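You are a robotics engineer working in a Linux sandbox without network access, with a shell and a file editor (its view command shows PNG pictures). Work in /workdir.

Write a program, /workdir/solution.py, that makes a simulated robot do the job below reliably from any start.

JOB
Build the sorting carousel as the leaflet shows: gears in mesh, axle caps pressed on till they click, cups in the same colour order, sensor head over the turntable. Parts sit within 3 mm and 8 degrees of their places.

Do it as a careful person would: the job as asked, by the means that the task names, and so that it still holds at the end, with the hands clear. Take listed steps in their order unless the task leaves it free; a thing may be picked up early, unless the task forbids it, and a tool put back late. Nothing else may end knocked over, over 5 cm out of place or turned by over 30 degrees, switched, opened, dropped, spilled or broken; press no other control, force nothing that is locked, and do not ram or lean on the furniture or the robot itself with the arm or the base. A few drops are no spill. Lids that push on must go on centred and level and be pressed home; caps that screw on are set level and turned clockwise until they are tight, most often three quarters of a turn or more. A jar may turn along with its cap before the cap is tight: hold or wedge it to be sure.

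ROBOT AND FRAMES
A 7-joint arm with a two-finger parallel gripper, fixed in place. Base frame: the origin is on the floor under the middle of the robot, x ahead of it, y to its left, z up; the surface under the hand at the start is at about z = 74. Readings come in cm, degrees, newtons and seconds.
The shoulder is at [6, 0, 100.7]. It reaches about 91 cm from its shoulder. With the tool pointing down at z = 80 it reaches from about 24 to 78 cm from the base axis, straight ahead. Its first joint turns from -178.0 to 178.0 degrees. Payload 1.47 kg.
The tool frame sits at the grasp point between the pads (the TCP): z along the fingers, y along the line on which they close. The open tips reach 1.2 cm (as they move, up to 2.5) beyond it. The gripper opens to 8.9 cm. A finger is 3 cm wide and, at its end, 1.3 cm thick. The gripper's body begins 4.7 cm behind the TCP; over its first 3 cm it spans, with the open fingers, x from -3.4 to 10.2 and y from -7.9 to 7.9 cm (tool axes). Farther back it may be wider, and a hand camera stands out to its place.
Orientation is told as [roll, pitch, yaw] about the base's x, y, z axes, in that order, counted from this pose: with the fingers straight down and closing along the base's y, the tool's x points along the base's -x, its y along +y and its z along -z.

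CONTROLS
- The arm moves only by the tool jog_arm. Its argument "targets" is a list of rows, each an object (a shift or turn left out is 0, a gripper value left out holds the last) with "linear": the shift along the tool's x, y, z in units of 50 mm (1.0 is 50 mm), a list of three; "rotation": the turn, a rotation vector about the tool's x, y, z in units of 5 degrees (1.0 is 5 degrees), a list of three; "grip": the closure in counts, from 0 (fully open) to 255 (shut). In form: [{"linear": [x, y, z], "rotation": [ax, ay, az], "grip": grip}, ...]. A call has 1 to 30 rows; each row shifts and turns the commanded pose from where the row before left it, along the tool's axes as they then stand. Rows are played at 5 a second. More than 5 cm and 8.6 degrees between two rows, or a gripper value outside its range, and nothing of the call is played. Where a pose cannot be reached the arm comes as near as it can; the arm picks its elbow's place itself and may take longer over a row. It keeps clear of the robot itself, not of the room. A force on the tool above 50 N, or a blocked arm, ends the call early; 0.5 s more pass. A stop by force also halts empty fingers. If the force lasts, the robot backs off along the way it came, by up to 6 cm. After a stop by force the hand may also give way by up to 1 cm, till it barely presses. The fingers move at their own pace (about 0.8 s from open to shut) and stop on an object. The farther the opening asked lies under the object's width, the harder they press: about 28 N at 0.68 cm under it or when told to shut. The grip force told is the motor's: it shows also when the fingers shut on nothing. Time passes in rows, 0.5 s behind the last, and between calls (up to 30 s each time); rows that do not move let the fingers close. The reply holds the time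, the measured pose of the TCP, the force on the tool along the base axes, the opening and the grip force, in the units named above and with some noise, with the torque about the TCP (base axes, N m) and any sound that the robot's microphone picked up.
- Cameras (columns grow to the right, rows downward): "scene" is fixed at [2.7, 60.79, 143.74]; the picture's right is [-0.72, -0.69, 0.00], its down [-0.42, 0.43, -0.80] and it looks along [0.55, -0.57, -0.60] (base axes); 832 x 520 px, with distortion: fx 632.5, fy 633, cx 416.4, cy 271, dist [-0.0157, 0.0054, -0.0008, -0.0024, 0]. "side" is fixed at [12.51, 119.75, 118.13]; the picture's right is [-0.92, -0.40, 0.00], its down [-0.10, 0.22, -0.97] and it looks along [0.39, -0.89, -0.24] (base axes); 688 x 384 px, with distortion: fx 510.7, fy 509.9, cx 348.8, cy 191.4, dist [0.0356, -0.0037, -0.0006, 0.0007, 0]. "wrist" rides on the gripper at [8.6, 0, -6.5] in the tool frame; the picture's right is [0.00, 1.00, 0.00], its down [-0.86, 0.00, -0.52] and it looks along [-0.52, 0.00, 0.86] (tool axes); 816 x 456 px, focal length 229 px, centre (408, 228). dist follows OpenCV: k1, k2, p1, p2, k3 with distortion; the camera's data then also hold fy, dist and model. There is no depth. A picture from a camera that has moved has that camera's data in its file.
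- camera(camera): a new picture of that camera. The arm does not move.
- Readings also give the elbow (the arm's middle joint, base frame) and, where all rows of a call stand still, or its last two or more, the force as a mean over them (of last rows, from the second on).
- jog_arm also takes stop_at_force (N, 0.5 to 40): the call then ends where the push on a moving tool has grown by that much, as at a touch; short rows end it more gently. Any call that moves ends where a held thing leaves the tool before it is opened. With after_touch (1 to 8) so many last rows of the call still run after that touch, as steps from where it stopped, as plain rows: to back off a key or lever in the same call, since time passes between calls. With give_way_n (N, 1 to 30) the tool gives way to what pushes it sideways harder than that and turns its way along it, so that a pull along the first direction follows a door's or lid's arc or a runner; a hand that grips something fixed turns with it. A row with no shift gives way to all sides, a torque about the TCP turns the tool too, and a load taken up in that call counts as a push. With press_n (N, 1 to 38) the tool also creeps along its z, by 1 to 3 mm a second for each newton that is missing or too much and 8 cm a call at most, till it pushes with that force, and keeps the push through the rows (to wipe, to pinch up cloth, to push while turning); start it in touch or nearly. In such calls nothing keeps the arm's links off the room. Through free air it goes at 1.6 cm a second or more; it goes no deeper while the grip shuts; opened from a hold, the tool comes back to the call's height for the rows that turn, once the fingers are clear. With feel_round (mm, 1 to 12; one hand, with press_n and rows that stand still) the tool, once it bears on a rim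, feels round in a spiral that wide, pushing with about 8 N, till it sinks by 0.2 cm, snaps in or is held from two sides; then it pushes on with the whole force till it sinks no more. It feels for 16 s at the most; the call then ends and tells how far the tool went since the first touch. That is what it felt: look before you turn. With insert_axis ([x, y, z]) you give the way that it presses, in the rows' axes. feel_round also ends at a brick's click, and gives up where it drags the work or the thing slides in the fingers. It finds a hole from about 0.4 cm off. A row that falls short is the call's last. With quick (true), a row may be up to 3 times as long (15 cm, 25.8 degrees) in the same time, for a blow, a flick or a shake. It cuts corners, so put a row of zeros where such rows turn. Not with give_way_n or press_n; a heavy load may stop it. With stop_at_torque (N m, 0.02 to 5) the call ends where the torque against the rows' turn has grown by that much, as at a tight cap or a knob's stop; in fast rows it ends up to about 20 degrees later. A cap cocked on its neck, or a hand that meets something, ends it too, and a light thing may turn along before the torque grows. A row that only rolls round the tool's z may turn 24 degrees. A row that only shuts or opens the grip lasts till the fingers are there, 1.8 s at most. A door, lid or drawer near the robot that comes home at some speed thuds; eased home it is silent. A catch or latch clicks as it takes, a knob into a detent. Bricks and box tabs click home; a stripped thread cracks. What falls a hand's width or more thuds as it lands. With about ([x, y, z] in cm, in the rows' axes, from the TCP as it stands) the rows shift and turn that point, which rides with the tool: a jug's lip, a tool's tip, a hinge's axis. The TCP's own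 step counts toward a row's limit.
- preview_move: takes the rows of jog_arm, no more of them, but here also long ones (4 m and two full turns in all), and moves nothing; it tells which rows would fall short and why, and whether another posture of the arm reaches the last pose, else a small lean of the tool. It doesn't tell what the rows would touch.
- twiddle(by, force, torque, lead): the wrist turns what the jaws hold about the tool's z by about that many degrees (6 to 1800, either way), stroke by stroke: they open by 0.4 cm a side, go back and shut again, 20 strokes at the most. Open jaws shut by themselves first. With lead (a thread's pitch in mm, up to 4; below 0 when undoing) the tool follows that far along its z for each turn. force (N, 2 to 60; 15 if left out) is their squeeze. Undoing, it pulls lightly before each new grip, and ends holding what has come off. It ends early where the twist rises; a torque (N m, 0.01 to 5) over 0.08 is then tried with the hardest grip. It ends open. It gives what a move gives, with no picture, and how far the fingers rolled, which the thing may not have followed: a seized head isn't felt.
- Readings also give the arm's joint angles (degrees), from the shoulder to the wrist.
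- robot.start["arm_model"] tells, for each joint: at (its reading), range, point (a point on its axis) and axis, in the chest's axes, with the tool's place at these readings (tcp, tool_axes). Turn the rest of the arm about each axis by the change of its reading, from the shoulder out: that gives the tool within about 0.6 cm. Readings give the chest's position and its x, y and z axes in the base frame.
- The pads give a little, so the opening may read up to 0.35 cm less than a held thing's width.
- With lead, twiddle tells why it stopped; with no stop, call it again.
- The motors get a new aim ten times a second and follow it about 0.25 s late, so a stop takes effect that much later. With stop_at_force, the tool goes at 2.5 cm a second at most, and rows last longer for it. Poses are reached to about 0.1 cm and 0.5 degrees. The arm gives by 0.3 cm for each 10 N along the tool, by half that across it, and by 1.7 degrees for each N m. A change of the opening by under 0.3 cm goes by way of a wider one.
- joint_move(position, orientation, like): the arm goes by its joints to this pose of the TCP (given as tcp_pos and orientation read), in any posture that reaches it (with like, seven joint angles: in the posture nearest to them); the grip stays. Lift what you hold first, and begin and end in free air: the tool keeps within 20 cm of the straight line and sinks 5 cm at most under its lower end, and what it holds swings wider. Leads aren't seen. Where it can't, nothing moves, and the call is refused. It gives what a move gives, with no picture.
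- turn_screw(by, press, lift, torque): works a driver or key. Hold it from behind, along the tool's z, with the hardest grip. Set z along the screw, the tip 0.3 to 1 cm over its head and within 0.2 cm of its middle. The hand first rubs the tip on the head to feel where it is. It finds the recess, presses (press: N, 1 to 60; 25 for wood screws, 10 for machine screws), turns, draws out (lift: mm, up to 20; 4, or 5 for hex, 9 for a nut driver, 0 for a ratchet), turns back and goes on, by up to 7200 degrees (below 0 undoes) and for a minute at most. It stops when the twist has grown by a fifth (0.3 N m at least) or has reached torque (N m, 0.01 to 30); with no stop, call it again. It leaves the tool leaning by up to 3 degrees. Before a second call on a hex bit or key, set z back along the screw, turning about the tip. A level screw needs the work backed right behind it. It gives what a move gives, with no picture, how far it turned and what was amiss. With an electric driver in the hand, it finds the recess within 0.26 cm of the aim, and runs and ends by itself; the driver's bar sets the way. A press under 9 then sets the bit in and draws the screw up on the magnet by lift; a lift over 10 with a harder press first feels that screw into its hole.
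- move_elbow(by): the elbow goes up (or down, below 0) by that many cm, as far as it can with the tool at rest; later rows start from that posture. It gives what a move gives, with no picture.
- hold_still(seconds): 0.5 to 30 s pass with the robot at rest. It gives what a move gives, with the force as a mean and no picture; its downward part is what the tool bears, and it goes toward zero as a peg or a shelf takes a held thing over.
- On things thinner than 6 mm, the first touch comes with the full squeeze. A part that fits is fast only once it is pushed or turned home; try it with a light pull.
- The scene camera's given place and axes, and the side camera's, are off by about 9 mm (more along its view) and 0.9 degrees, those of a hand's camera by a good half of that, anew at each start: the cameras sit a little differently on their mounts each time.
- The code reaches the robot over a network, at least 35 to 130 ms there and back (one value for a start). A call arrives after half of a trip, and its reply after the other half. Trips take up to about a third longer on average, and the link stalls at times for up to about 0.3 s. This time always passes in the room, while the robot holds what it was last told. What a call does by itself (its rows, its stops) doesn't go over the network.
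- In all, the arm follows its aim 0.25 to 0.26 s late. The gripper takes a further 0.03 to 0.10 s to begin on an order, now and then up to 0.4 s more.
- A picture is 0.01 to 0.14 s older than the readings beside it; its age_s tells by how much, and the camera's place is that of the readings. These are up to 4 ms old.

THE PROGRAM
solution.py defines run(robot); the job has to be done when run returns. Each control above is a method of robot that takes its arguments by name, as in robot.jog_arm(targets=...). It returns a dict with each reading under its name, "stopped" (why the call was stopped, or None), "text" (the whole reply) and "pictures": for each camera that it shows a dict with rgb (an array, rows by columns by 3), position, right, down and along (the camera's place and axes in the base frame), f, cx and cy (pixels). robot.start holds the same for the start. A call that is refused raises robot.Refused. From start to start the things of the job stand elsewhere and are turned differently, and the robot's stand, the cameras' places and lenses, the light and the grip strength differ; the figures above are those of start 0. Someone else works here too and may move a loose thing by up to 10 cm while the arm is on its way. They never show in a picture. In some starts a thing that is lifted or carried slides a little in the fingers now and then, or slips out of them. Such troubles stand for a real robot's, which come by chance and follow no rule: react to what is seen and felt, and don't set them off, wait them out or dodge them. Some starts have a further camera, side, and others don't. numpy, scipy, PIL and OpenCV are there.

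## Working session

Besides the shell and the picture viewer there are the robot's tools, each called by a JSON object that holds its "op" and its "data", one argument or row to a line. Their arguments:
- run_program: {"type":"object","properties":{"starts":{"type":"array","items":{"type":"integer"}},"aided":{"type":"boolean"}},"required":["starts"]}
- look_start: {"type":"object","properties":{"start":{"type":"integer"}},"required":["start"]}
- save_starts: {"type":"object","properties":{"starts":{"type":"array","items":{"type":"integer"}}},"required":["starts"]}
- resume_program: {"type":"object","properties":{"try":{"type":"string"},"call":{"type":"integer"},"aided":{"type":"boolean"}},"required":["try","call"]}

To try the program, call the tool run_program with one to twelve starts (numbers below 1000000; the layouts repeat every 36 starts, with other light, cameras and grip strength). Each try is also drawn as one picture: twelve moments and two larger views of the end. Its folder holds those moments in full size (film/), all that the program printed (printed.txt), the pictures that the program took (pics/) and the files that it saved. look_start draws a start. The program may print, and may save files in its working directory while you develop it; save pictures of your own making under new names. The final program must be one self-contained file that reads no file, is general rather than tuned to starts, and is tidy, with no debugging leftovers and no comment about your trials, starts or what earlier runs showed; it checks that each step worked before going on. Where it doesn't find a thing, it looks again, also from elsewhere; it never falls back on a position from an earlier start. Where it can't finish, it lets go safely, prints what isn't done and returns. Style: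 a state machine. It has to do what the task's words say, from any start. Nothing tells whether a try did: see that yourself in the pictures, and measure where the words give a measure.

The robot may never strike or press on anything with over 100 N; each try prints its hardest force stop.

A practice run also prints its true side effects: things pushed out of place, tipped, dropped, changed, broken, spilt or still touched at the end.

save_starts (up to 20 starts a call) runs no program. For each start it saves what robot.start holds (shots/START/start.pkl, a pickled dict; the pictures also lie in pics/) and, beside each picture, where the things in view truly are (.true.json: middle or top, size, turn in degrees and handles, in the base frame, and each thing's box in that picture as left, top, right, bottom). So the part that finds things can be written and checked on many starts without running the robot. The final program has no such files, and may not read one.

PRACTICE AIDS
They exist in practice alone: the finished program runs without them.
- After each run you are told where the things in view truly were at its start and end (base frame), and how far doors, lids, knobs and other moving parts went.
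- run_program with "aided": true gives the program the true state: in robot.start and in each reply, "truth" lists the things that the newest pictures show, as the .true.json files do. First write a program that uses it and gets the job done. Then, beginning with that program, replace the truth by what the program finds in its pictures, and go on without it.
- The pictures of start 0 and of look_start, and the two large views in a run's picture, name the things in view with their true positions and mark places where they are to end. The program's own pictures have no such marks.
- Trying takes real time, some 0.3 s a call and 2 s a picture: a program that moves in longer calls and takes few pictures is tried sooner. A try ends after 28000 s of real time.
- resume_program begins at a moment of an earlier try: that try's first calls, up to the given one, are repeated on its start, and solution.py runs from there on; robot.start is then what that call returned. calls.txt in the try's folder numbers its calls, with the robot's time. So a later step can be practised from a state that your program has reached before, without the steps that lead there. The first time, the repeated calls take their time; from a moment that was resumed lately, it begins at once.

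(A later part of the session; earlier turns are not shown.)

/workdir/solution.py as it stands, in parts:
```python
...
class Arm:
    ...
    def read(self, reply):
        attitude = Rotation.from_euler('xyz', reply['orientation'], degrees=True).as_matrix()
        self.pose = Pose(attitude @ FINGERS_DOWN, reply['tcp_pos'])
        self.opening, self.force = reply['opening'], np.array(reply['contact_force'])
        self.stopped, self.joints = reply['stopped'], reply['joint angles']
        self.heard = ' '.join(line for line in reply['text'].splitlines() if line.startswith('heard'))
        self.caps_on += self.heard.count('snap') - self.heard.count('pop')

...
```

View /workdir/tmp/a.png

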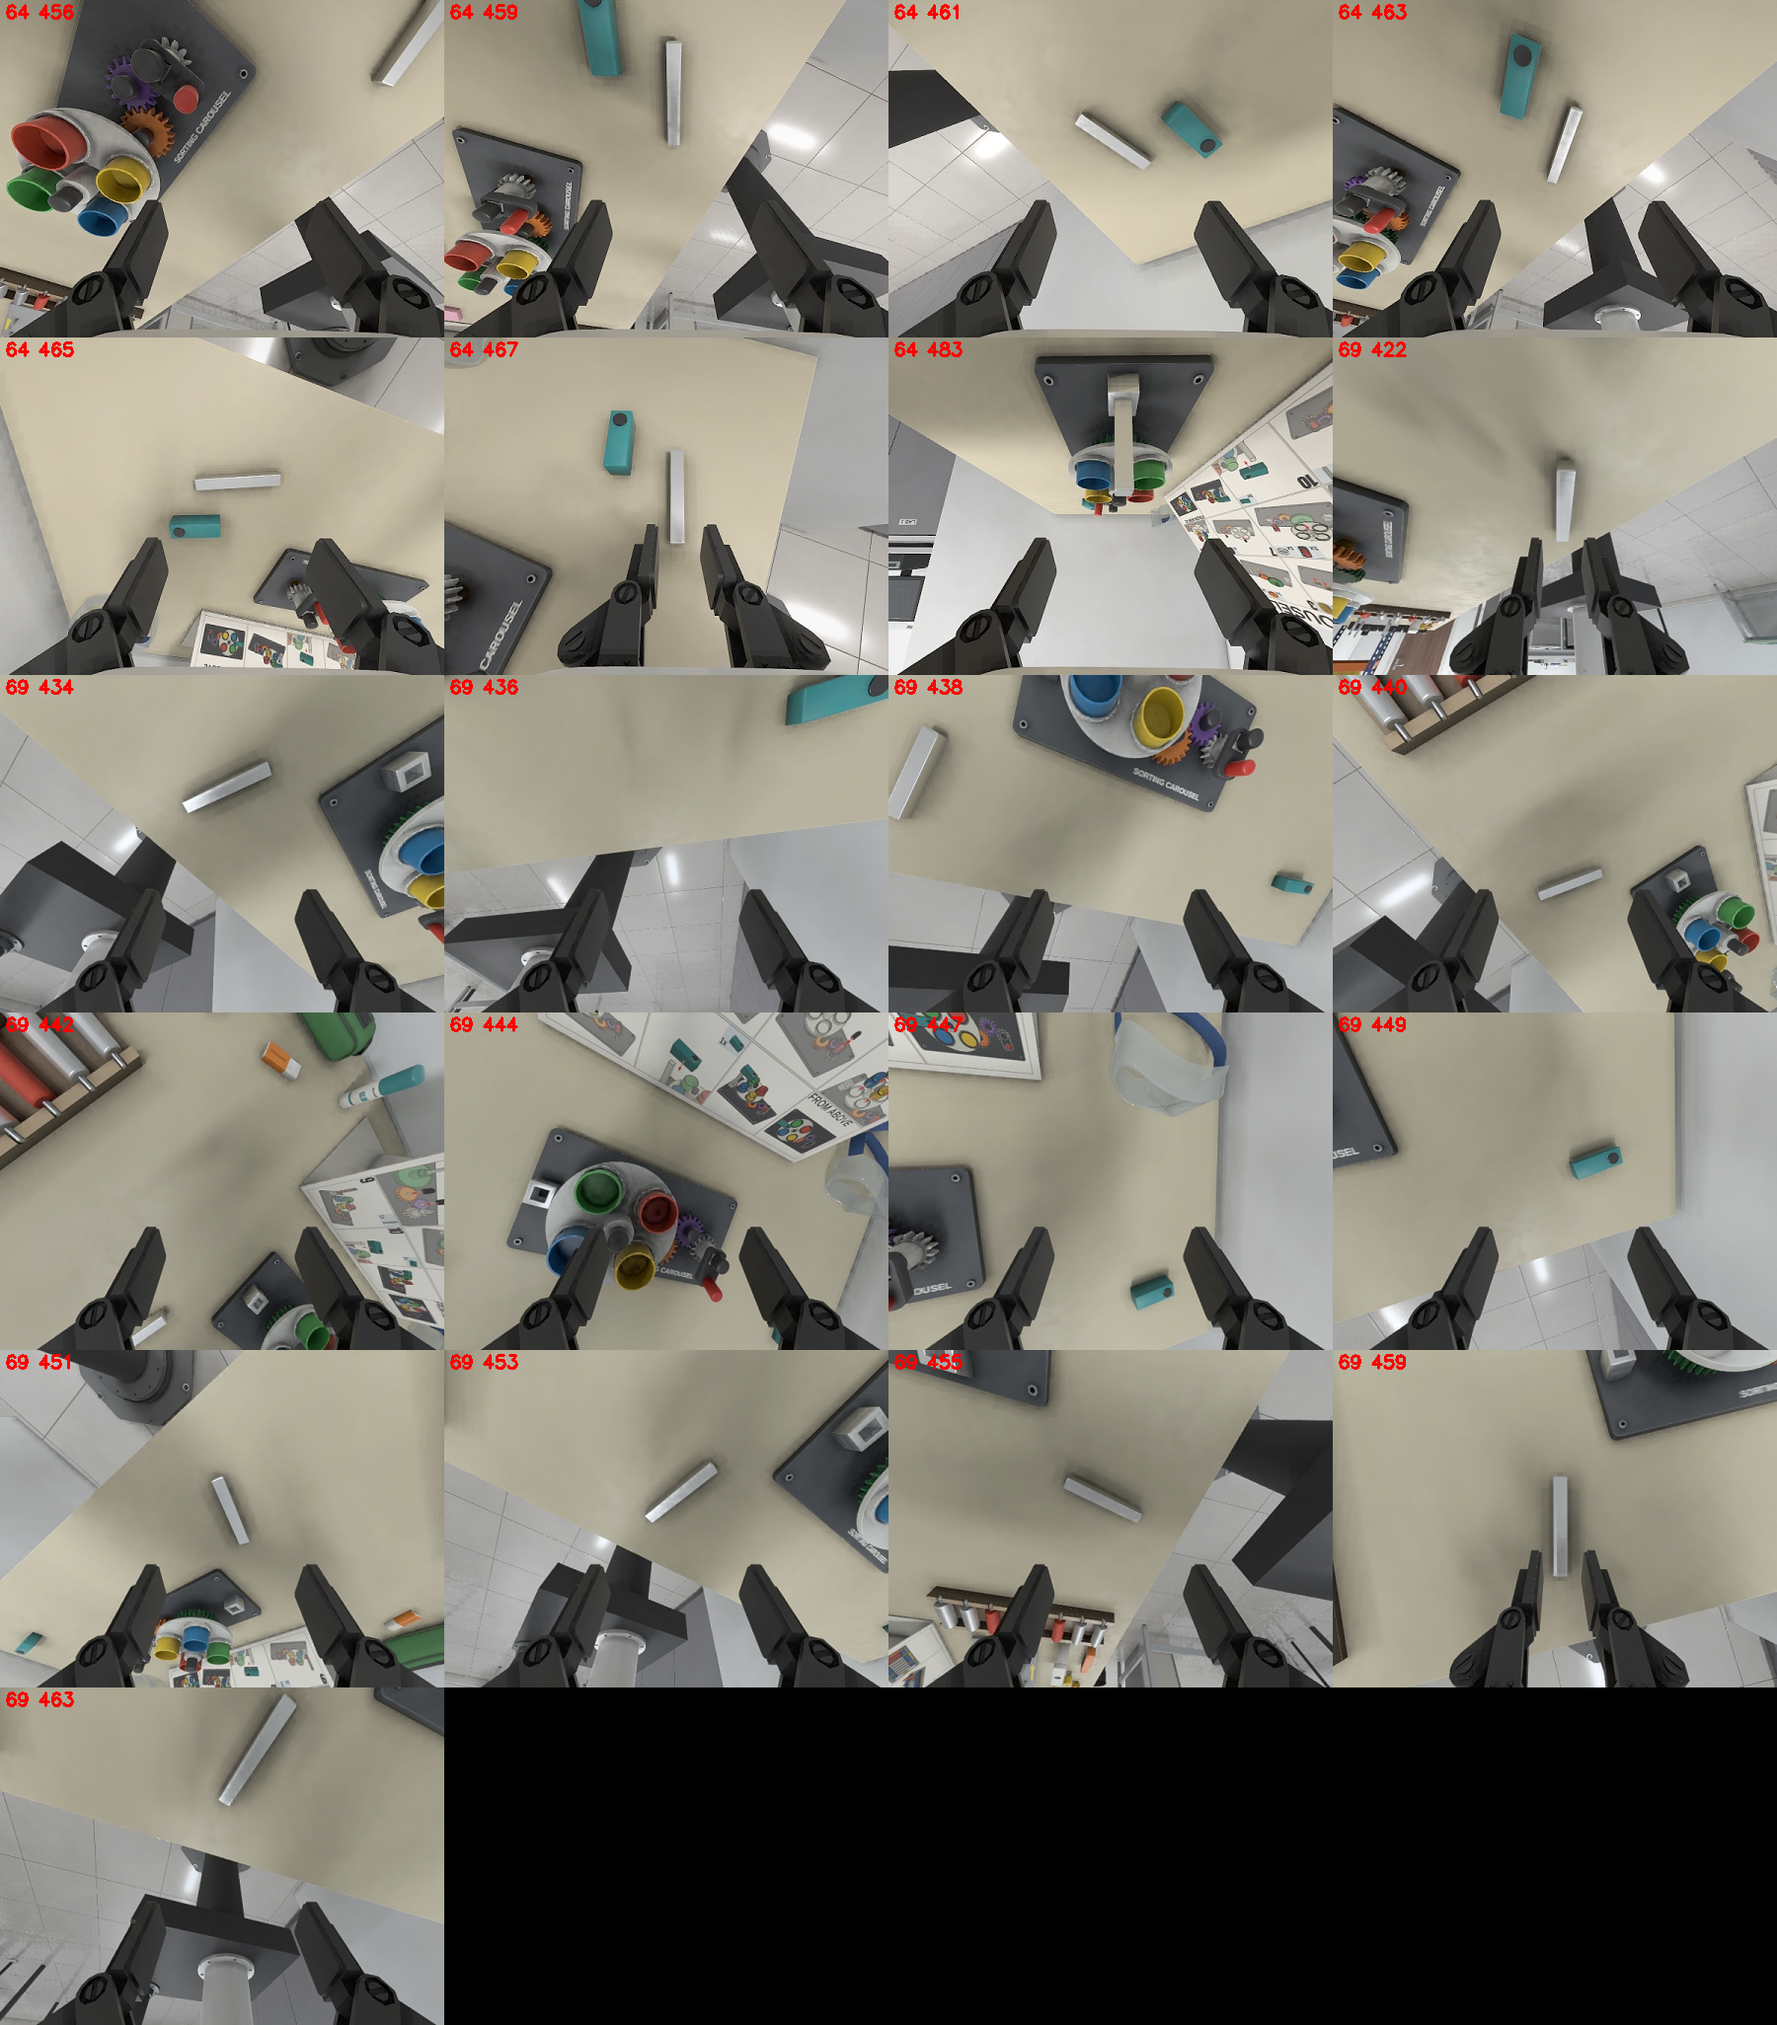

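```bash
cd /workdir; cat src/30_vision.py src/50_world.py
```

```text
# ---------------------------------------------------------------- fitting shapes to pictures

GIVEN_MOUNT = Pose(np.array([[0, -0.8562, -0.5167], [1, 0, 0], [0, -0.5167, 0.8562]]), (8.62, 0, -6.455))


def tip_reach(opening):
    """How far the fingertips, which swing on links, reach beyond the grasp point."""
    return float(np.sqrt(5.5 ** 2 - (opening / 2 - 0.89) ** 2) - 3.0)


def finger_bodies(opening):
    """The pads, fingers, links and palm that stand in the wrist camera's picture."""
    tip, y = tip_reach(opening), opening / 2
    bodies = [box((-3.8, 3.8), (-5.5, 5.5), (-8, -4.9))]
    for side in (1, -1):
        bodies.append(box((-1.5, 1.5), side * np.array([y, y + 0.75]), (tip - 3, tip)))
        bodies.append(box((-1.5, 1.5), side * np.array([y, y + 1.5]), (tip - 5, tip - 1)))
        bodies.append(np.vstack([box((-1.9, 1.9), side * np.array([y, y + 3.8]), (tip - 6, tip - 3.8)),
                                 box((-1.9, 1.9), side * np.array([1.0, 5.0]), (-7, -6))]))
    return bodies


class View:
    """A wrist picture, with the tool's pose and the camera's mount on the tool."""

    def __init__(self, picture, tool, opening, mount):
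        self.rgb = np.asarray(picture['rgb'], np.float32)
        self.focal = picture['f']
        self.centre = np.array([picture['cx'], picture['cy']]) - 0.5
        self.tool, self.mount = tool, mount
        self.fingers = finger_bodies(opening)
        self.smooth = cv2.GaussianBlur(self.rgb, (0, 0), 0.6)

    @property
    def camera(self):
        return self.tool @ self.mount

    def pixels(self):
        return np.stack(np.meshgrid(np.arange(self.rgb.shape[1]), np.arange(self.rgb.shape[0])), -1)

    def project(self, points, mount=None):
        camera = self.tool @ (mount or self.mount)
        q = (np.asarray(points) - camera.t) @ camera.R
        return q[..., :2] / np.maximum(q[..., 2:], 0.01) * self.focal + self.centre

    def on_plane(self, pixels, z):
        """Where the rays through the pixels meet the level plane at height z."""
        flat = (np.asarray(pixels) - self.centre) / self.focal
        rays = np.concatenate([flat, np.ones_like(flat[..., :1])], -1) @ self.camera.R.T
        return self.camera.t + rays * (z - self.camera.t[2]) / np.minimum(rays[..., 2:], -0.01)

    def fill(self, bodies):
        """A mask of the pixels that convex bodies, each given by its corners, cover."""
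        mask = np.zeros(self.rgb.shape[:2], np.uint8)
        for corners in bodies:
            pixels = np.clip(self.project(corners), -2e4, 2e4)
            cv2.fillConvexPoly(mask, cv2.convexHull((pixels * 16).round().astype(np.int32)), 1, shift=4)
        return mask

    def silhouette(self, shape, pose):
        return self.fill(pose(corners) for corners in shape.hulls)

    def open_view(self):
        """The pixels that are clear of the hand and of the picture's border."""
        hand = self.fill(self.tool(body) for body in self.fingers)
        return cv2.dilate(hand, np.ones((5, 5)), borderType=cv2.BORDER_CONSTANT, borderValue=1) == 0

    @staticmethod
    def mask_at(mask, pixels):
        grid = np.clip(pixels, -9, 9999).astype(np.float32)
        return cv2.remap(mask.view(np.uint8), grid[..., 0], grid[..., 1], cv2.INTER_NEAREST) > 0

    def shows(self, points):
        return self.mask_at(self.open_view, self.project(points)[None])[0]

    def sample(self, pixels):
        grid = pixels.astype(np.float32)
        return cv2.remap(self.smooth, grid[..., 0], grid[..., 1], cv2.INTER_LINEAR, borderMode=cv2.BORDER_REPLICATE)

    def contrast(self, pixels, normals, shades, span=0.7):
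        """The step in colour across edges; the last axis but one runs over the edges."""
        step = self.sample(pixels - span * normals) - self.sample(pixels + span * normals)
        return np.where(step @ np.ones(3, np.float32) * shades >= 0, length(step) / np.sqrt(3), 0.0)

    def edges(self, shape, pose, others=()):
        """The shape's visible edge points (own frame), their picture normals and shades."""
        eye = self.camera.t
        own, directions, outward, shades = shape.edges(pose.inverse()(eye))
        if not len(own):
            return own, np.zeros((0, 2)), shades
        points = pose(own)
        seen = self.shows(points)
        for other, place in others:
            back = place.inverse()
            seen[seen] = ~other.hides(back(points[seen]), back(eye), 0.0)
        pixels = self.project(points)
        along = unit(self.project(pose(own + 0.01 * directions)) - pixels)
        normals = np.c_[along[:, 1], -along[:, 0]]
        out = self.project(pose(own + 0.01 * outward)) - pixels
        normals *= np.where((normals * out).sum(1) < 0, -1, 1)[:, None]
        return own[seen], normals[seen], shades[seen]

    def nearest_edges(self, pixels, normals, shades, reach):
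        """How far along each normal the picture's edge lies, a weight for it, and whether it darkens there."""
        offsets = np.linspace(-reach, reach, int(4 * reach) + 1)
        strength = self.contrast(pixels + offsets[:, None, None] * normals, normals[None], shades)
        inner = strength[1:-1]
        peaks = np.where((inner > strength[:-2]) & (inner >= strength[2:]), inner, 0)
        nearness = np.exp(-(offsets[1:-1, None] / (0.8 * reach)) ** 2)
        k, i = np.argmax(np.sqrt(peaks) * nearness, axis=0), np.arange(len(pixels))
        before, top, after = strength[k, i], strength[k + 1, i], strength[k + 2, i]
        fraction = np.clip(0.5 * (before - after) / np.minimum(before - 2 * top + after, -1e-6), -0.5, 0.5)
        miss = offsets[k + 1] + fraction * (offsets[1] - offsets[0])
        inside, outside = self.sample(pixels + (miss + [[-1], [1]])[..., None] * normals).mean(-1)
        return miss, peaks[k, i] / (peaks[k, i] + 15), np.tanh((inside - outside) / 10)


class Fit:
    """A shape's pose in a picture. match is the share of its edges that the picture bears out."""

    def __init__(self, pose, match, count, numbers):
        self.pose, self.match, self.count, self.numbers = pose, match, count, numbers


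def fit_edges(views, shape, model, numbers, spreads, reaches=(3, 3, 2, 2, 1.5, 1.5), others=()):
    """Moves a shape till its edges lie on those in the pictures.

    model(numbers) gives the shape's pose and the camera's mount (None: as it is); spreads say
    how far each number is expected to lie from zero. One more unknown is the blur's bloom, by
    which every edge appears shifted toward its darker side.
    """
    numbers, stiffness = np.array(numbers, float), np.array([*spreads, 0.25]) ** -2
    match = count = 0
    for reach in reaches:
        pose, mount = model(numbers)
        nudged = [model(numbers + 1e-3 * e) for e in np.eye(len(numbers))]
        rows = []
        for view in views:
            view.mount = mount or view.mount
            own, normals, shades = view.edges(shape, pose, others)
            if len(own) >= 10:
                pixels = view.project(pose(own))
                miss, weight, darkening = view.nearest_edges(pixels, normals, shades, reach)
                slopes = [((view.project(p(own), m) - pixels) * normals).sum(1) / 1e-3 for p, m in nudged]
                rows.append(np.column_stack([miss, weight, *slopes, darkening]))
        if not rows:
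            return Fit(pose, 0.0, 0, numbers)
        rows = np.vstack(rows)
        miss, weight, slope, left = rows[:, 0], rows[:, 1], rows[:, 2:], rows[:, 0]
        for _ in range(4):
            w = weight / (1 + (left / (0.3 * reach)) ** 2) ** 2
            step = np.linalg.solve(slope.T * w @ slope + np.diag(stiffness),
                                   slope.T * w @ miss - stiffness * [*numbers, 0])
            left = miss - slope @ step
        numbers += step[:-1]
        match, count = float(np.mean((abs(left) < 0.8) & (weight > 0.25))), len(miss)
    return Fit(model(numbers)[0], match, count, numbers)


def on_level(pose):
    """A model for fit_edges: the pose shifted along x and y, and turned about the vertical."""
    return lambda n: (pose.turned((0, 0, n[2]), pose.t).moved((n[0], n[1], 0)), None)


# ---------------------------------------------------------------- what is where

def columns(tops, spacing=1.5):
    """Points that stand for upright things, given points on their tops."""
    return np.vstack([tops[tops[:, 2] - drop > TABLE] - drop * UP for drop in np.arange(0, 30, spacing)])


def bulk(shape, pose):
    """Points on the outside of a thing."""
    tops = [pose(rim.points) for rim in shape.rims]
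    for solid in shape.solids:
        corners = pose(solid.corners)
        outline = level(cv2.convexHull(corners[:, :2].astype(np.float32))[:, 0], corners[:, 2].max())
        middle = outline.mean(0)
        for share in np.arange(1, 0, -1 / length(outline - middle).max()):
            tops.append(along_loop(middle + share * (outline - middle), 0.25 if share == 1 else 1.0)[0])
    tops = np.vstack(tops)
    return columns(tops[np.unique((tops / 0.3).round(), axis=0, return_index=True)[1]])


class World:
    """The plate, the parts on and around it, and a map of the bare table."""

    XS, YS = np.arange(-70, 70.0), np.arange(-45, 45.0)

    def __init__(self, plate, table_colour):
        self.plate, self.table_colour = plate, table_colour
        self.loose, self.built = [], {}
        self.cells = plate(level(np.array(list(itertools.product(self.XS, self.YS))), 0))
        self.bare = self.off_plate(self.cells) < 1.5
        self.seen = self.bare.copy()

    def off_plate(self, points):
        return (abs(self.plate.inverse()(points)[..., :2]) - np.divide(PLATE_SIZE, 2)).max(-1)

    @property
    def near_edge(self):
        """Where the table ends toward the robot, as y in the plate's frame."""
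        return self.YS[np.argmax(self.bare.reshape(len(self.XS), -1).sum(0) > 30)]

    def assembly(self, but=None):
        return [(PLATE, self.plate)] + [(part.kind.shape, part.pose) for part in self.built.values() if part is not but]

    @property
    def caps(self):
        return [name for name in self.built if name.startswith('cap')]

    def off_square(self, name):
        """The least turn that would set a part square to the plate."""
        return wrap(self.plate.yaw - self.built[name].pose.yaw, 90)

    def turn_built(self, name, angle):
        """Takes note that a part has turned on its axle, and with the turntable its cups."""
        axle = self.built[name].pose.t
        for other, part in self.built.items():
            if other == name or name == 'turntable' and other.endswith('cup'):
                part.pose = part.pose.turned((0, 0, angle), axle)

    def note(self, view, kinds, reach=25):
        """Takes from a picture where loose parts of these kinds lie, and where, within reach, the table is bare."""
        masks, near = colour_masks(view, self.table_colour), length(self.cells - view.camera.t) < reach
        self.seen |= near & view.shows(self.cells)
        self.bare |= near & view.mask_at(masks['table'], view.project(self.cells)[None])[0]
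        self.loose = [part for part in self.loose if not self.is_gone(part, view, masks)]
        on_table = self.plate.inverse()(view.on_plane(view.pixels, TABLE))[..., 1] > self.near_edge
        known = view.fill([self.plate(SLAB)] + [part.corners for part in self.built.values()])
        beside = cv2.dilate(known, np.ones((3, 3))) == 0
        masks['ground'] = masks['table'] | ~on_table | ~beside
        for kind, zone in itertools.product(kinds, (beside, beside & on_table)):
            for part in find_parts(view, masks, zone, kind, lambda place: self.is_news(kind, place, view)):
                self.add(part)
        return masks

    def unexplained(self, view, kind):
        """A map of a kind's colour: 1 where nothing known accounts for it, -1 where it is absent, else 0."""
        alike = [part.corners for part in (*self.loose, *self.built.values()) if part.kind.colour == kind.colour]
        new = cv2.dilate(view.fill(alike), np.ones((5, 5))) == 0
        for height in (0, 2):
            cells = self.plate.inverse()(view.on_plane(view.pixels, TABLE + height))[..., :2] - (self.XS[0], self.YS[0])
            new &= view.mask_at(self.bare.reshape(len(self.XS), -1), cells[..., ::-1])
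        masks = colour_masks(view, self.table_colour, self.plate_in(view))
        return np.float32(np.where(mask_of(kind, masks), new, -1.0 * view.open_view))

    def plate_in(self, view):
        """The pixels at which nothing known covers the plate."""
        covered = view.fill(part.corners for part in self.built.values())
        return (view.fill([self.plate(SLAB)]) > covered) & view.open_view

    def measure(self, views, kind, place):
        """The part that lies near a place. For a dark one the plate is brightened, so that its edges show there."""
        patches = [self.unexplained(view, kind) for view in views]
        for view in views if kind.colour == 'dark' else ():
            plate = self.plate_in(view)
            if plate.any():
                view.smooth[plate] += 25 * blueness(view, plate)[plate, None]
        return fit_fallen(views, patches, kind, place, self.assembly())

    def hides(self, place, eye):
        """Whether the assembly hides a place from the eye."""
        return any(shape.hides(pose.inverse()([place]), pose.inverse()(eye), 0.3)[0] for shape, pose in self.assembly())

    def suspects(self, view, kind):
        """A score and a place for each thing in a picture that may be a part of this kind that isn't known."""
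        known = [part.middle for part in self.loose if part.kind is kind]
        self.note(view, [kind])
        for part in tuple(self.loose):
            if part.kind is kind and all(length(part.middle - old) > 1 for old in known):
                self.take(part)
        patches, found = self.unexplained(view, kind), []
        for pixel in spots_in(view, patches, kind.shape):
            places = [view.on_plane(pixel, TABLE + height) for height in (1.5, 4.5, 7.5)]
            score, pose = max((place_by_patches([view], [patches], kind.shape, attitudes(kind)[-1], place, 1)[0]
                               for place in places if place is places[0] or self.off_plate(place) < 2), key=first)
            found.append((score, pose(kind.shape.middle)))
        return [(score, place) for score, place in found if score > 0.53 and self.in_work_area(place)]

    @staticmethod
    def is_gone(part, view, masks):
        """Whether bare table shows in a part's place. In a flat view it takes more, as shiny sides mirror the table."""
        inside = (view.silhouette(part.kind.shape, part.pose) > 0) & view.open_view
        enough = np.interp(unit(view.camera.t - part.middle)[2], (0.6, 0.85), (0.93, 0.6))
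        return view.shows(part.middle[None])[0] and inside.sum() > 40 and masks['table'][inside].mean() > enough

    def in_work_area(self, place):
        x, y, _ = self.plate.inverse()(place)
        return abs(x) < 55 and self.near_edge - 0.5 < y < 28

    def is_news(self, kind, place, view):
        distance = length(place - view.camera.t)
        known = any(length((part.middle - place)[:2]) < 0.8 and part.sureness > 0.7 and part.distance < 1.4 * distance
                    or part.covers(place) and part.sureness > 0.7 and part.kind is not kind for part in self.loose)
        return self.in_work_area(place) and distance < 50 and self.off_plate(place) > 0 and not known

    def add(self, part):
        """Remembers a part, unless something surer is known to be in its place."""
        rivals = [old for old in self.loose if old.covers(part.middle) or part.covers(old.middle)]
        if all(part.sureness + 0.15 * (old.kind is part.kind) > old.sureness for old in rivals):
            self.loose = [old for old in self.loose if old not in rivals] + [part]

    def under(self, part):
        """The cells of the map that a part or its shadow covers."""
        return cKDTree(bulk(part.kind.shape, part.pose)[:, :2]).query(self.cells[:, :2], distance_upper_bound=2)[0] < 2

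    def take(self, part):
        self.loose = [other for other in self.loose if other is not part]
        self.bare |= self.under(part)

    def free_spots(self):
        """Places on the table within easy reach, and how far each is from anything else or from the table's edge."""
        taken = cKDTree(np.vstack([self.cells[~self.bare], self.obstacles()])[:, :2])
        spots = self.cells.reshape(len(self.XS), -1, 3)[::3, ::3].reshape(-1, 3)
        spots = spots[abs(length((spots - SHOULDER)[:, :2]) - 53) < 13]
        return spots, taken.query(spots[:, :2])[0]

    def obstacles(self, but=None):
        """Points on the plate and on the parts."""
        things = self.assembly(but) + [(part.kind.shape, part.pose) for part in self.loose if part is not but]
        return np.vstack([bulk(shape, pose) for shape, pose in things])

    def surroundings(self):
        """Points on the unknown things that border the bare table.

        They count as tall, except behind the plate, where the leaflet leans back, and except
        for small islands. The table's near edge has only air beyond it.
        """
        free = np.any([self.bare] + [self.under(part) for part in self.loose], axis=0)
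        taken = (~free & self.seen).reshape(len(self.XS), -1) & (self.YS > self.near_edge + 2)
        taken = cv2.morphologyEx(taken.view(np.uint8), cv2.MORPH_OPEN, np.ones((2, 2)))
        depth = cv2.distanceTransform(taken, cv2.DIST_L2, 3)
        _, patch, stats, _ = cv2.connectedComponentsWithStats(taken)
        behind = (self.YS > PLATE_SIZE[1] / 2 + 2) & (abs(self.XS) < 25)[:, None]
        heights = np.where(behind, np.minimum(1.8 * depth + 1, 25), 25 * (depth < 2.5)) * taken
        heights = np.minimum(heights, np.where(stats[patch, cv2.CC_STAT_AREA] < 60, 3.5, 25))
        heights[::2, ::2] = heights[1::2, 1::2] = 0
        return columns((self.cells + heights.reshape(-1, 1) * UP)[heights.ravel() > 0], 3.0)

    @property
    def ceiling(self):
        """A height above everything on the plate."""
        return max(pose(shape.corners)[:, 2].max() for shape, pose in self.assembly()) + 1.3
```

```bash
cd /workdir; cat src/35_find.py; python - <<'E'
import ast,re,collections
s=open('solution.py').read(); t=ast.parse(s)
names=collections.Counter(re.findall(r'[A-Za-z_]\w*',s))
for n in ast.walk(t):
    if isinstance(n,(ast.FunctionDef,ast.ClassDef)) and names[n.name]<2: print('unused def',n.name)
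    if isinstance(n,ast.Name) and isinstance(n.ctx,ast.Store) and names[n.id]<2: print('unused name',n.id,n.lineno)
    if isinstance(n,ast.Attribute) and isinstance(n.ctx,ast.Store) and names[n.attr]<2: print('unused attr',n.attr,n.lineno)
    if isinstance(n,ast.FunctionDef):
        used={x.id for x in ast.walk(n) if isinstance(x,ast.Name) and isinstance(x.ctx,ast.Load)}
        for a in n.args.args:
            if a.arg not in used and a.arg!='self': print('unused arg',n.name,a.arg)
        for x in ast.walk(n):
            if isinstance(x,ast.Name) and isinstance(x.ctx,ast.Store) and x.id not in used and x.id!='_': print('unused local',n.name,x.id)
E
```

```text
# ---------------------------------------------------------------- finding things

# For each colour: its hue, how far the hue may stray, and the least strength.
HUES = {'red': (-13, 24, 0.42), 'orange': (-44, 20, 0.45), 'gold': (-79, 18, 0.45), 'green': (-140, 25, 0.33),
        'teal': (179, 20, 0.3), 'blue': (145, 26, 0.28), 'purple': (63, 35, 0.25)}
GREY = np.array([-0.06, 0.15])


def blueness(view, plate):
    """For each pixel 1 if it has the bluish tint of the plate, whose mask is given, and 0 for the black of a part."""
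    blue = cv2.GaussianBlur(np.log((view.smooth[..., 2] + 3) / (view.smooth[..., 0] + 3)), (0, 0), 1)
    return np.clip(1 + (blue - np.median(blue[plate])) / 0.07, 0, 1)


def colour_masks(view, table_colour, plate=None):
    """Which pixels have which colour, judged against the table's colour.

    Within the mask of the plate, if it is given, pale and dark are judged against the plate's as well.
    """
    shade = np.log(view.smooth + 3) - np.log(table_colour + 3)
    brightness = shade.mean(-1)
    tint = shade[..., ::2] - shade[..., 1:2]
    off_grey = tint - GREY
    hue, strength = np.degrees(np.arctan2(off_grey[..., 1], off_grey[..., 0])), length(off_grey)
    masks = {name: (abs(wrap(hue - middle)) < width) & (strength > least)
             for name, (middle, width, least) in HUES.items()}
    masks['table'] = (length(tint) < 0.16) & (tint[..., 1] < 0.075) & (abs(brightness + 0.1) < 0.5)
    masks['pale'] = (strength < 0.1) & (tint[..., 1] >= 0.075) & (brightness > -0.8)
    masks['dark'] = (brightness < -0.65) & (strength < 0.3)
    if plate is not None and plate.any():
        masks['pale'] &= ~plate | (brightness > np.median(brightness[plate]) + 0.3)
        black = (blueness(view, plate) < 0.5) & (brightness < np.median(brightness[plate]) + 0.3)
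        masks['dark'] = np.where(plate, black, masks['dark'])
    return {name: mask & view.open_view for name, mask in masks.items()}


def plan_view(view, frame, xs, ys):
    """The pixels at which a level grid in the frame appears, and whether the picture shows them."""
    pixels = view.project(frame(level(np.array(list(itertools.product(xs, ys))), 0))).reshape(len(xs), len(ys), 2)
    return pixels, view.mask_at(view.open_view, pixels)


def find_plate(view):
    """The pose of a dark rectangle of the plate's size, which may yet be off by half a turn."""
    xs, ys = np.arange(5, 105, 0.5), np.arange(-90, 90, 0.5)
    pixels, seen = plan_view(view, standing(0, 0, TABLE + PLATE_TOP / 2), xs, ys)
    brightness = view.sample(pixels).mean(-1)
    dark = np.where(seen, brightness < 0.58 * np.median(brightness[seen]), 0.4).astype(np.float32)
    in_reach = abs(np.hypot(xs[:, None], ys) - 65) < 25
    around = level(np.array(list(itertools.product(np.linspace(-20, 20, 81), repeat=2))), 0)
    best = (0, 0, 0, 0)
    for yaw in range(0, 180, 3):
        outside = (abs(standing(0, 0, 0, -yaw)(around)[:, :2]) - np.divide(PLATE_SIZE, 2)).max(1)
        inner, band = outside < 0, (outside > 0) & (outside < 2.5)
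        kernel = (inner / inner.sum() - band / band.sum()).reshape(81, 81).astype(np.float32)
        score = cv2.filter2D(dark, -1, kernel) * in_reach
        i, j = np.unravel_index(score.argmax(), score.shape)
        best = max(best, (score[i, j], xs[i], ys[j], yaw))
    score, x, y, yaw = best
    if score < 0.45:
        return None
    return standing(x, y, TABLE, yaw)


def calibrate(views, guess):
    """The fit of the plate, and the camera's mount, that explain all the views of the plate."""
    def model(n, half_turn=0):
        return (standing(guess.t[0] + n[0], guess.t[1] + n[1], TABLE, guess.yaw + half_turn + n[2]),
                GIVEN_MOUNT @ Pose(turn(n[3:6]), n[6:9]))

    spreads = (2, 2, 3, 1, 1, 1, 1, 1, 1)
    rough = fit_edges(views, PLATE_OUTLINE, model, np.zeros(9), spreads, (40, 40, 30, 30, 20, 20, 14, 10, 6, 4, 3))
    fit = max((fit_edges(views, PLATE, functools.partial(model, half_turn=half_turn), rough.numbers, spreads)
               for half_turn in (0, 180)), key=lambda fit: fit.match)
    return fit, model(fit.numbers)[1]


def table_colour_around(views, plate):
    ring = plate(along_loop(level(rectangle(PLATE_SIZE[0] + 6, PLATE_SIZE[1] + 6), 0), 0.5)[0])
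    return np.median(np.vstack([view.sample(view.project(ring)[None])[0][view.shows(ring)] for view in views]), 0)


class Part:
    """A part where it was last seen; sureness is 0 to 1, distance that of the camera then."""

    def __init__(self, kind, pose, sureness=1.0, distance=0.0):
        self.kind, self.pose, self.sureness, self.distance = kind, pose, sureness, distance

    @property
    def corners(self):
        return self.pose(self.kind.shape.corners)

    @property
    def middle(self):
        return self.pose(self.kind.shape.middle)

    def covers(self, point):
        footprint = cv2.convexHull(self.corners[:, :2].astype(np.float32))
        return cv2.pointPolygonTest(footprint, (float(point[0]), float(point[1])), True) > -0.4


def best_start(view, shape, poses, reach, others=()):
    """Of these poses, each shifted by up to reach cm, the one on the strongest edges."""
    stride = max(1.0, reach / 3 * view.focal / length(poses[0](shape.middle) - view.camera.t))
    shifts = stride * np.array(list(itertools.product(range(-3, 4) if reach else [0], repeat=2)))
    best, best_score = poses[0], 0
    for pose in poses:
        own, normals, shades = view.edges(shape, pose, others)
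        if len(own) < 10:
            continue
        contrast = view.contrast(view.project(pose(own)) + shifts[:, None], normals[None], shades, 0.7 * stride)
        scores = (contrast / (contrast + 20)).mean(1)
        if scores.max() > best_score:
            middle = pose(shape.middle)
            shifted = view.on_plane(view.project(middle) + shifts[scores.argmax()], middle[2])
            best, best_score = pose.moved(shifted - middle), scores.max()
    return best


def spun(pose, shape, angles):
    return [pose.turned((0, 0, angle), pose(shape.middle)) for angle in angles]


def with_teeth_spun(kind, poses):
    """These poses and, for a gear, the same a third of a tooth to either side."""
    spins = (0, -kind.pitch / 3, kind.pitch / 3) if kind.pitch else (0,)
    return [pose @ standing(0, 0, 0, spin) for pose in poses for spin in spins]


def turned_to_square(view, kind, pose, others):
    """A gear's pose, turned by whole teeth so that the square on its hub fits the picture best."""
    shifts = 0.7 * np.array(list(itertools.product(range(-2, 3), repeat=2)))[:, None]

    def score(pose):
        own, normals, shades = view.edges(SQUARE, pose, others)
        if len(own) < 10:
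            return -1
        pixels = view.project(pose(own)) + shifts
        across, along = (view.contrast(pixels, way[None], shades) for way in (normals, normals[:, ::-1] * (1, -1)))
        return ((across - along) / (across + along + 4)).mean(1).max()

    return max(spun(pose, kind.shape, np.arange(0, kind.period - 1, kind.pitch)), key=score)


def fit_resting(view, kind, guess, others=()):
    """Fits a part that rests near the guess, turned any way about the vertical."""
    shape, upright = kind.shape, guess.R[2, 2] > 0.9
    period = kind.period if upright else 180 if kind.name == 'mast' else 360

    def refined(start):
        return fit_edges([view], shape, on_level(start), np.zeros(3), (0.5, 0.5, 5 if period else 0.01), others=others)

    angles = np.arange(6) * kind.pitch / 6 if kind.pitch and upright else np.arange(0, min(period, 180) or 1, 6)
    halves = (0, 180) if period == 360 else (0,)
    fit = max((refined(best_start(view, shape, spun(guess, shape, angles + half), 0.25 if kind.pitch else 0.5, others))
               for half in halves), key=lambda fit: fit.match)
    if kind.pitch and upright:
        fit.pose = turned_to_square(view, kind, fit.pose, others)
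    return fit


def judge(view, masks, kind, fit):
    """How sure it is, from 0 to 1, that a fitted outline is a loose part of this kind."""
    inside = (view.silhouette(kind.shape, fit.pose) > 0) & view.open_view
    hull = view.fill([fit.pose(kind.shape.corners)])
    ring = (cv2.dilate(hull, np.ones((17, 17))) > cv2.dilate(hull, np.ones((9, 9)))) & view.open_view
    if fit.count < 30 or not inside.any() or not ring.any():
        return 0.0
    own = mask_of(kind, masks)
    alone = masks['ground'][ring].mean()
    alone = (alone / 0.9) ** 2 if kind.name == 'mast' else alone / 0.5
    return fit.match * min(1, own[inside].mean() / 0.6) ** 0.6 * min(1, alone)


def mask_of(kind, masks):
    return masks['dark'] | masks['red'] if kind.name == 'crank' else masks[kind.colour]


def blobs(mask):
    """The middle (column, row) and the area of each patch in a mask."""
    closed = cv2.morphologyEx(mask.astype(np.uint8), cv2.MORPH_CLOSE, np.ones((3, 3)))
    _, _, stats, middles = cv2.connectedComponentsWithStats(cv2.morphologyEx(closed, cv2.MORPH_OPEN, np.ones((3, 3))))
    return [(middle, area) for middle, area in zip(middles[1:], stats[1:, cv2.CC_STAT_AREA]) if area >= 25]


def find_parts(view, masks, zone, kind, wanted):
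    """The loose parts of a kind in a zone of the picture, at places that pass the test wanted."""
    shape, found = kind.shape, []
    height = kind.ready(UP)(shape.middle)[2]
    for pixel, area in blobs(mask_of(kind, masks) & zone):
        place = view.on_plane(pixel, height)
        if not wanted(place):
            continue
        expected = view.pixels[(view.silhouette(shape, kind.ready(place)) > 0) & zone & view.open_view]
        if not 0.35 * len(expected) < area < 2.2 * len(expected):
            continue
        place = view.on_plane(2 * pixel - expected.mean(0), height)
        fit = fit_resting(view, kind, kind.ready(place))
        found.append(Part(kind, fit.pose, judge(view, masks, kind, fit), length(place - view.camera.t)))
    return [part for part in found
            if part.sureness > 0.45 and wanted(part.middle) and view.shows(part.corners).mean() > 0.85]


@functools.cache
def attitudes(kind):
    """Rotations that cover the ways in which a part can lie: a list for each tilt, and last a small sample of all."""
    spins, bands = np.arange(0, kind.period or 1, 360 if kind.pitch else 20 if kind.period == 360 else 45), []
    for tilt in range(0, 181 if kind.rests == (0,) else 91, 15):
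        yaws = np.linspace(0, 360, max(1, round(24 * np.sin(np.radians(tilt)))), endpoint=False)
        bands.append([turn((0, 0, yaw)) @ turn((0, tilt, 0)) @ turn((0, 0, spin)) for yaw in yaws for spin in spins])
    every = sum(bands, [])
    return *bands, every[::len(every) // 160 | 1]


def standing_out(view, patches, shape, pose, shifts):
    """How well a shape's silhouette, moved by each of the pixel shifts, stands out in a map of patches (-1 to 1)."""
    inside = view.silhouette(shape, pose)
    ring = cv2.dilate(inside, np.ones((9, 9))) - inside
    if not inside.any() or not ring.any():
        return np.zeros(len(shifts))
    (x, y, w, h), pad = cv2.boundingRect(ring), abs(shifts).max()
    inside, ring = inside[y:y + h, x:x + w], ring[y:y + h, x:x + w]
    window = cv2.warpAffine(patches, np.float32([[1, 0, pad - x], [0, 1, pad - y]]), (w + 2 * pad, h + 2 * pad))
    scores = cv2.matchTemplate(window, np.float32(inside / inside.sum() - ring / ring.sum()) / 2, cv2.TM_CCORR)
    return scores[pad + shifts[:, 1], pad + shifts[:, 0]]


def place_by_patches(views, patches, shape, rotations, place, reach):
    """For each rotation the score and the pose at which a shape, within reach of a place, best covers the patches."""
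    places = place + box(*[np.linspace(-reach, reach, 17)] * 3)
    shifts = [np.clip(view.project(places) - view.project(place), -150, 150).round().astype(int) for view in views]
    found = []
    for R in rotations:
        pose = Pose(R, place - R @ shape.middle)
        scores = np.mean([standing_out(view, patch, shape, pose, shift)
                          for view, patch, shift in zip(views, patches, shifts)], 0)
        scores -= pose(shape.corners)[:, 2].min() + places[:, 2] - place[2] < TABLE - 0.2 - reach / 8
        found.append((scores.max(), pose.moved(places[scores.argmax()] - place)))
    return sorted(found, key=first, reverse=True)


def spots_in(view, patches, shape):
    """The pixels at the middles of the patches that have about the size of a shape."""
    xs = np.arange(-33, 33, 0.3)
    pixels, _ = plan_view(view, standing(*view.camera.t[:2], TABLE + 1.3), xs, xs)
    plan = cv2.remap(patches, *np.float32(np.clip(pixels, -9, 9999)).transpose(2, 0, 1), cv2.INTER_LINEAR)
    radius = np.sqrt(np.prod(np.sort(np.ptp(shape.corners, axis=0))[1:])) / 2 / 0.3
    response = cv2.GaussianBlur(plan, (0, 0), 0.7 * radius) - cv2.GaussianBlur(plan, (0, 0), 1.5 * radius)
    coloured = cv2.GaussianBlur(np.maximum(plan, 0), (0, 0), 0.7 * radius) > 0.15
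    return pixels[coloured & (response > 0.25) & (response == cv2.dilate(response, np.ones((11, 11))))]


def hollowness(view, shape, pose):
    """From 0 to 1, how clearly one of a shape's holes shows darker than its border."""
    eye, darkness = pose.inverse()(view.camera.t), [0.0]
    for rim in shape.rims:
        seen = ~shape.hides(rim.points + 0.15 * rim.normal, eye) & view.shows(pose(rim.points))
        if rim.shade < 0 and rim.normal @ unit(eye - rim.points[0]) > 0.1 and seen.any():
            across = rim.points[seen] + np.multiply.outer((-0.25, 0.12), rim.outward[seen])
            inside, border = np.log(view.sample(view.project(pose(across))).mean(-1) + 3)
            darkness.append(np.median(border - inside))
    return np.tanh(max(darkness) / 0.25)


def look_alikes(kind, pose):
    """Poses that a fit could mistake for this one: turned over within its box or about its waist, or tipped."""
    shape, size = kind.shape, np.ptp(kind.shape.corners, axis=0)
    over = [R for R in Rotation.create_group('O').as_matrix() if abs(abs(R) @ size - size).max() < 0.25]
    over = {tuple(R[:, 2:].round().ravel() if kind.period < 360 else R.round().ravel()): R for R in over}.values()
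    return ([pose @ Pose(R, shape.middle - R @ shape.middle) for R in over]
            + [pose @ Pose(turn((180, 0, 0)), 2 * kind.waist * UP)]
            + [pose.turned(5 * toward(side), pose(shape.middle)) for side in range(0, 360, 60)])


def fit_fallen(views, patches, kind, place, others):
    """The part, lying any way up near a place, that best explains the edges and the patches of its colour."""
    shape, still = kind.shape, np.zeros((1, 2), int)
    *bands, sample = attitudes(kind)
    for reach in (4, 2):
        place = place_by_patches(views, patches, shape, sample, place, reach)[0][1](shape.middle)
    distance = length(place - views[0].camera.t)

    def refined(start):
        def model(n):
            return (start @ standing(0, 0, 0, n[6])).turned(n[3:6], start(shape.middle)).moved(n[:3]), None

        fit = fit_edges(views, shape, model, np.zeros(7), [0.5] * 3 + [10] * 4, (3, 3, 3, 2, 2, 1.5, 1.5), others)
        colour = np.mean([standing_out(view, patch, shape, fit.pose, still) for view, patch in zip(views, patches)])
        part = Part(kind, fit.pose, fit.match * np.interp(colour, (0.35, 0.7), (0, 1)), distance)
        holes = 1 + 0.2 * max(hollowness(view, shape, fit.pose) for view in views)
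        afloat = np.interp(part.corners[:, 2].min() - TABLE, (-1, -0.12), (0.6, 1))
        return part.sureness * np.sqrt(fit.count) * holes * afloat, part

    def best_of(starts):
        if kind.name == 'turntable':
            starts = [best_start(views[1], shape, [start @ standing(0, 0, 0, spin) for spin in range(0, 90, 3)], 0)
                      for start in starts]
        return max(map(refined, with_teeth_spun(kind, starts)), key=first)

    starts = [pose for band in bands for _, pose in place_by_patches(views, patches, shape, band, place, 0.8)[:2]]
    evidence, part = best_of(starts + [fit_resting(view, kind, kind.ready(place), others).pose for view in views])
    for _ in range(4):
        before = evidence
        evidence, part = max((evidence, part), best_of(look_alikes(kind, part.pose)), key=first)
        if evidence <= 1.04 * before:
            break
    return part


def fit_turn(view, part, others):
    """Fits the turn of a part that sits on its axle."""
    kind, period = part.kind, part.kind.pitch or part.kind.period
    turned = spun(part.pose, kind.shape, np.arange(-period / 2, period / 2, 2))
    fit = max((fit_edges([view], kind.shape, on_level(start), np.zeros(3), (0.1, 0.1, 30), others=others)
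               for start in (part.pose, best_start(view, kind.shape, turned, 0, others))), key=lambda fit: fit.match)
    if kind.pitch:
        fit.pose = turned_to_square(view, kind, fit.pose, others)
    return fit


def fit_seated(view, step, seat, height, others):
    """Fits a part that is on its guide, about this high above its seat."""
    spreads = (step.play, step.play, 0.15, 0.2 + 12 * step.play, 0.2 + 25 * step.play, 4 if step.kind.period else 0.01)

    def fit(droop):
        def model(n):
            return seat @ Pose(turn((n[3], n[4] + droop, n[5])), n[:3] + height * UP), None

        return fit_edges([view], step.kind.shape, model, np.zeros(6), spreads, (4, 3, 3, 2, 2, 1.5, 1.5), others)

    return max((fit(droop) for droop in step.droop), key=lambda fit: fit.match)


def pinch_point(opening):
    return np.array([0, 0, tip_reach(opening) - 0.5])


def refit_held(view, kind, held, opening, slide):
    """Fits a part between the fingers, expected within slide cm of held, a pose in the tool's frame.

    The part can slide along the pads and swing about the line on which they close; a gear can also spin a little.
    """
    def model(n):
        own = held @ standing(0, 0, 0, n[4])
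        return view.tool @ own.turned((0, n[3], 0), pinch_point(opening)).moved(n[:3]), None

    spreads = (slide, 0.05, slide, 10 * slide, 2 if kind.pitch else 0.01)
    return fit_edges([view], kind.shape, model, np.zeros(5), spreads)


def fit_held(view, kind, held, opening):
    """The fit of a held part where it was, and the likeliest fit anywhere between the fingers."""
    def likelihood(fit):
        now = view.tool.inverse() @ fit.pose
        shift = length(now(kind.shape.middle) - held(kind.shape.middle))
        return fit.match - 0.15 * shift - 0.008 * length(turn_between(held.R, now.R))

    swung = [[view.tool @ held.turned((0, swing, 0), pinch_point(opening)).moved((x, 0, z))
              for x in np.arange(-0.9, 1, 0.15) for z in np.arange(-0.3, 1, 0.3)] for swing in range(-24, 25, 8)]
    starts = [held] + [view.tool.inverse() @ best_start(view, kind.shape, poses, 0) for poses in swung]
    slid = max((refit_held(view, kind, start, opening, 0.3) for start in with_teeth_spun(kind, starts)), key=likelihood)
    return refit_held(view, kind, held, opening, 0.08), slid
unused def run
unused def __call__
unused def __matmul__
```

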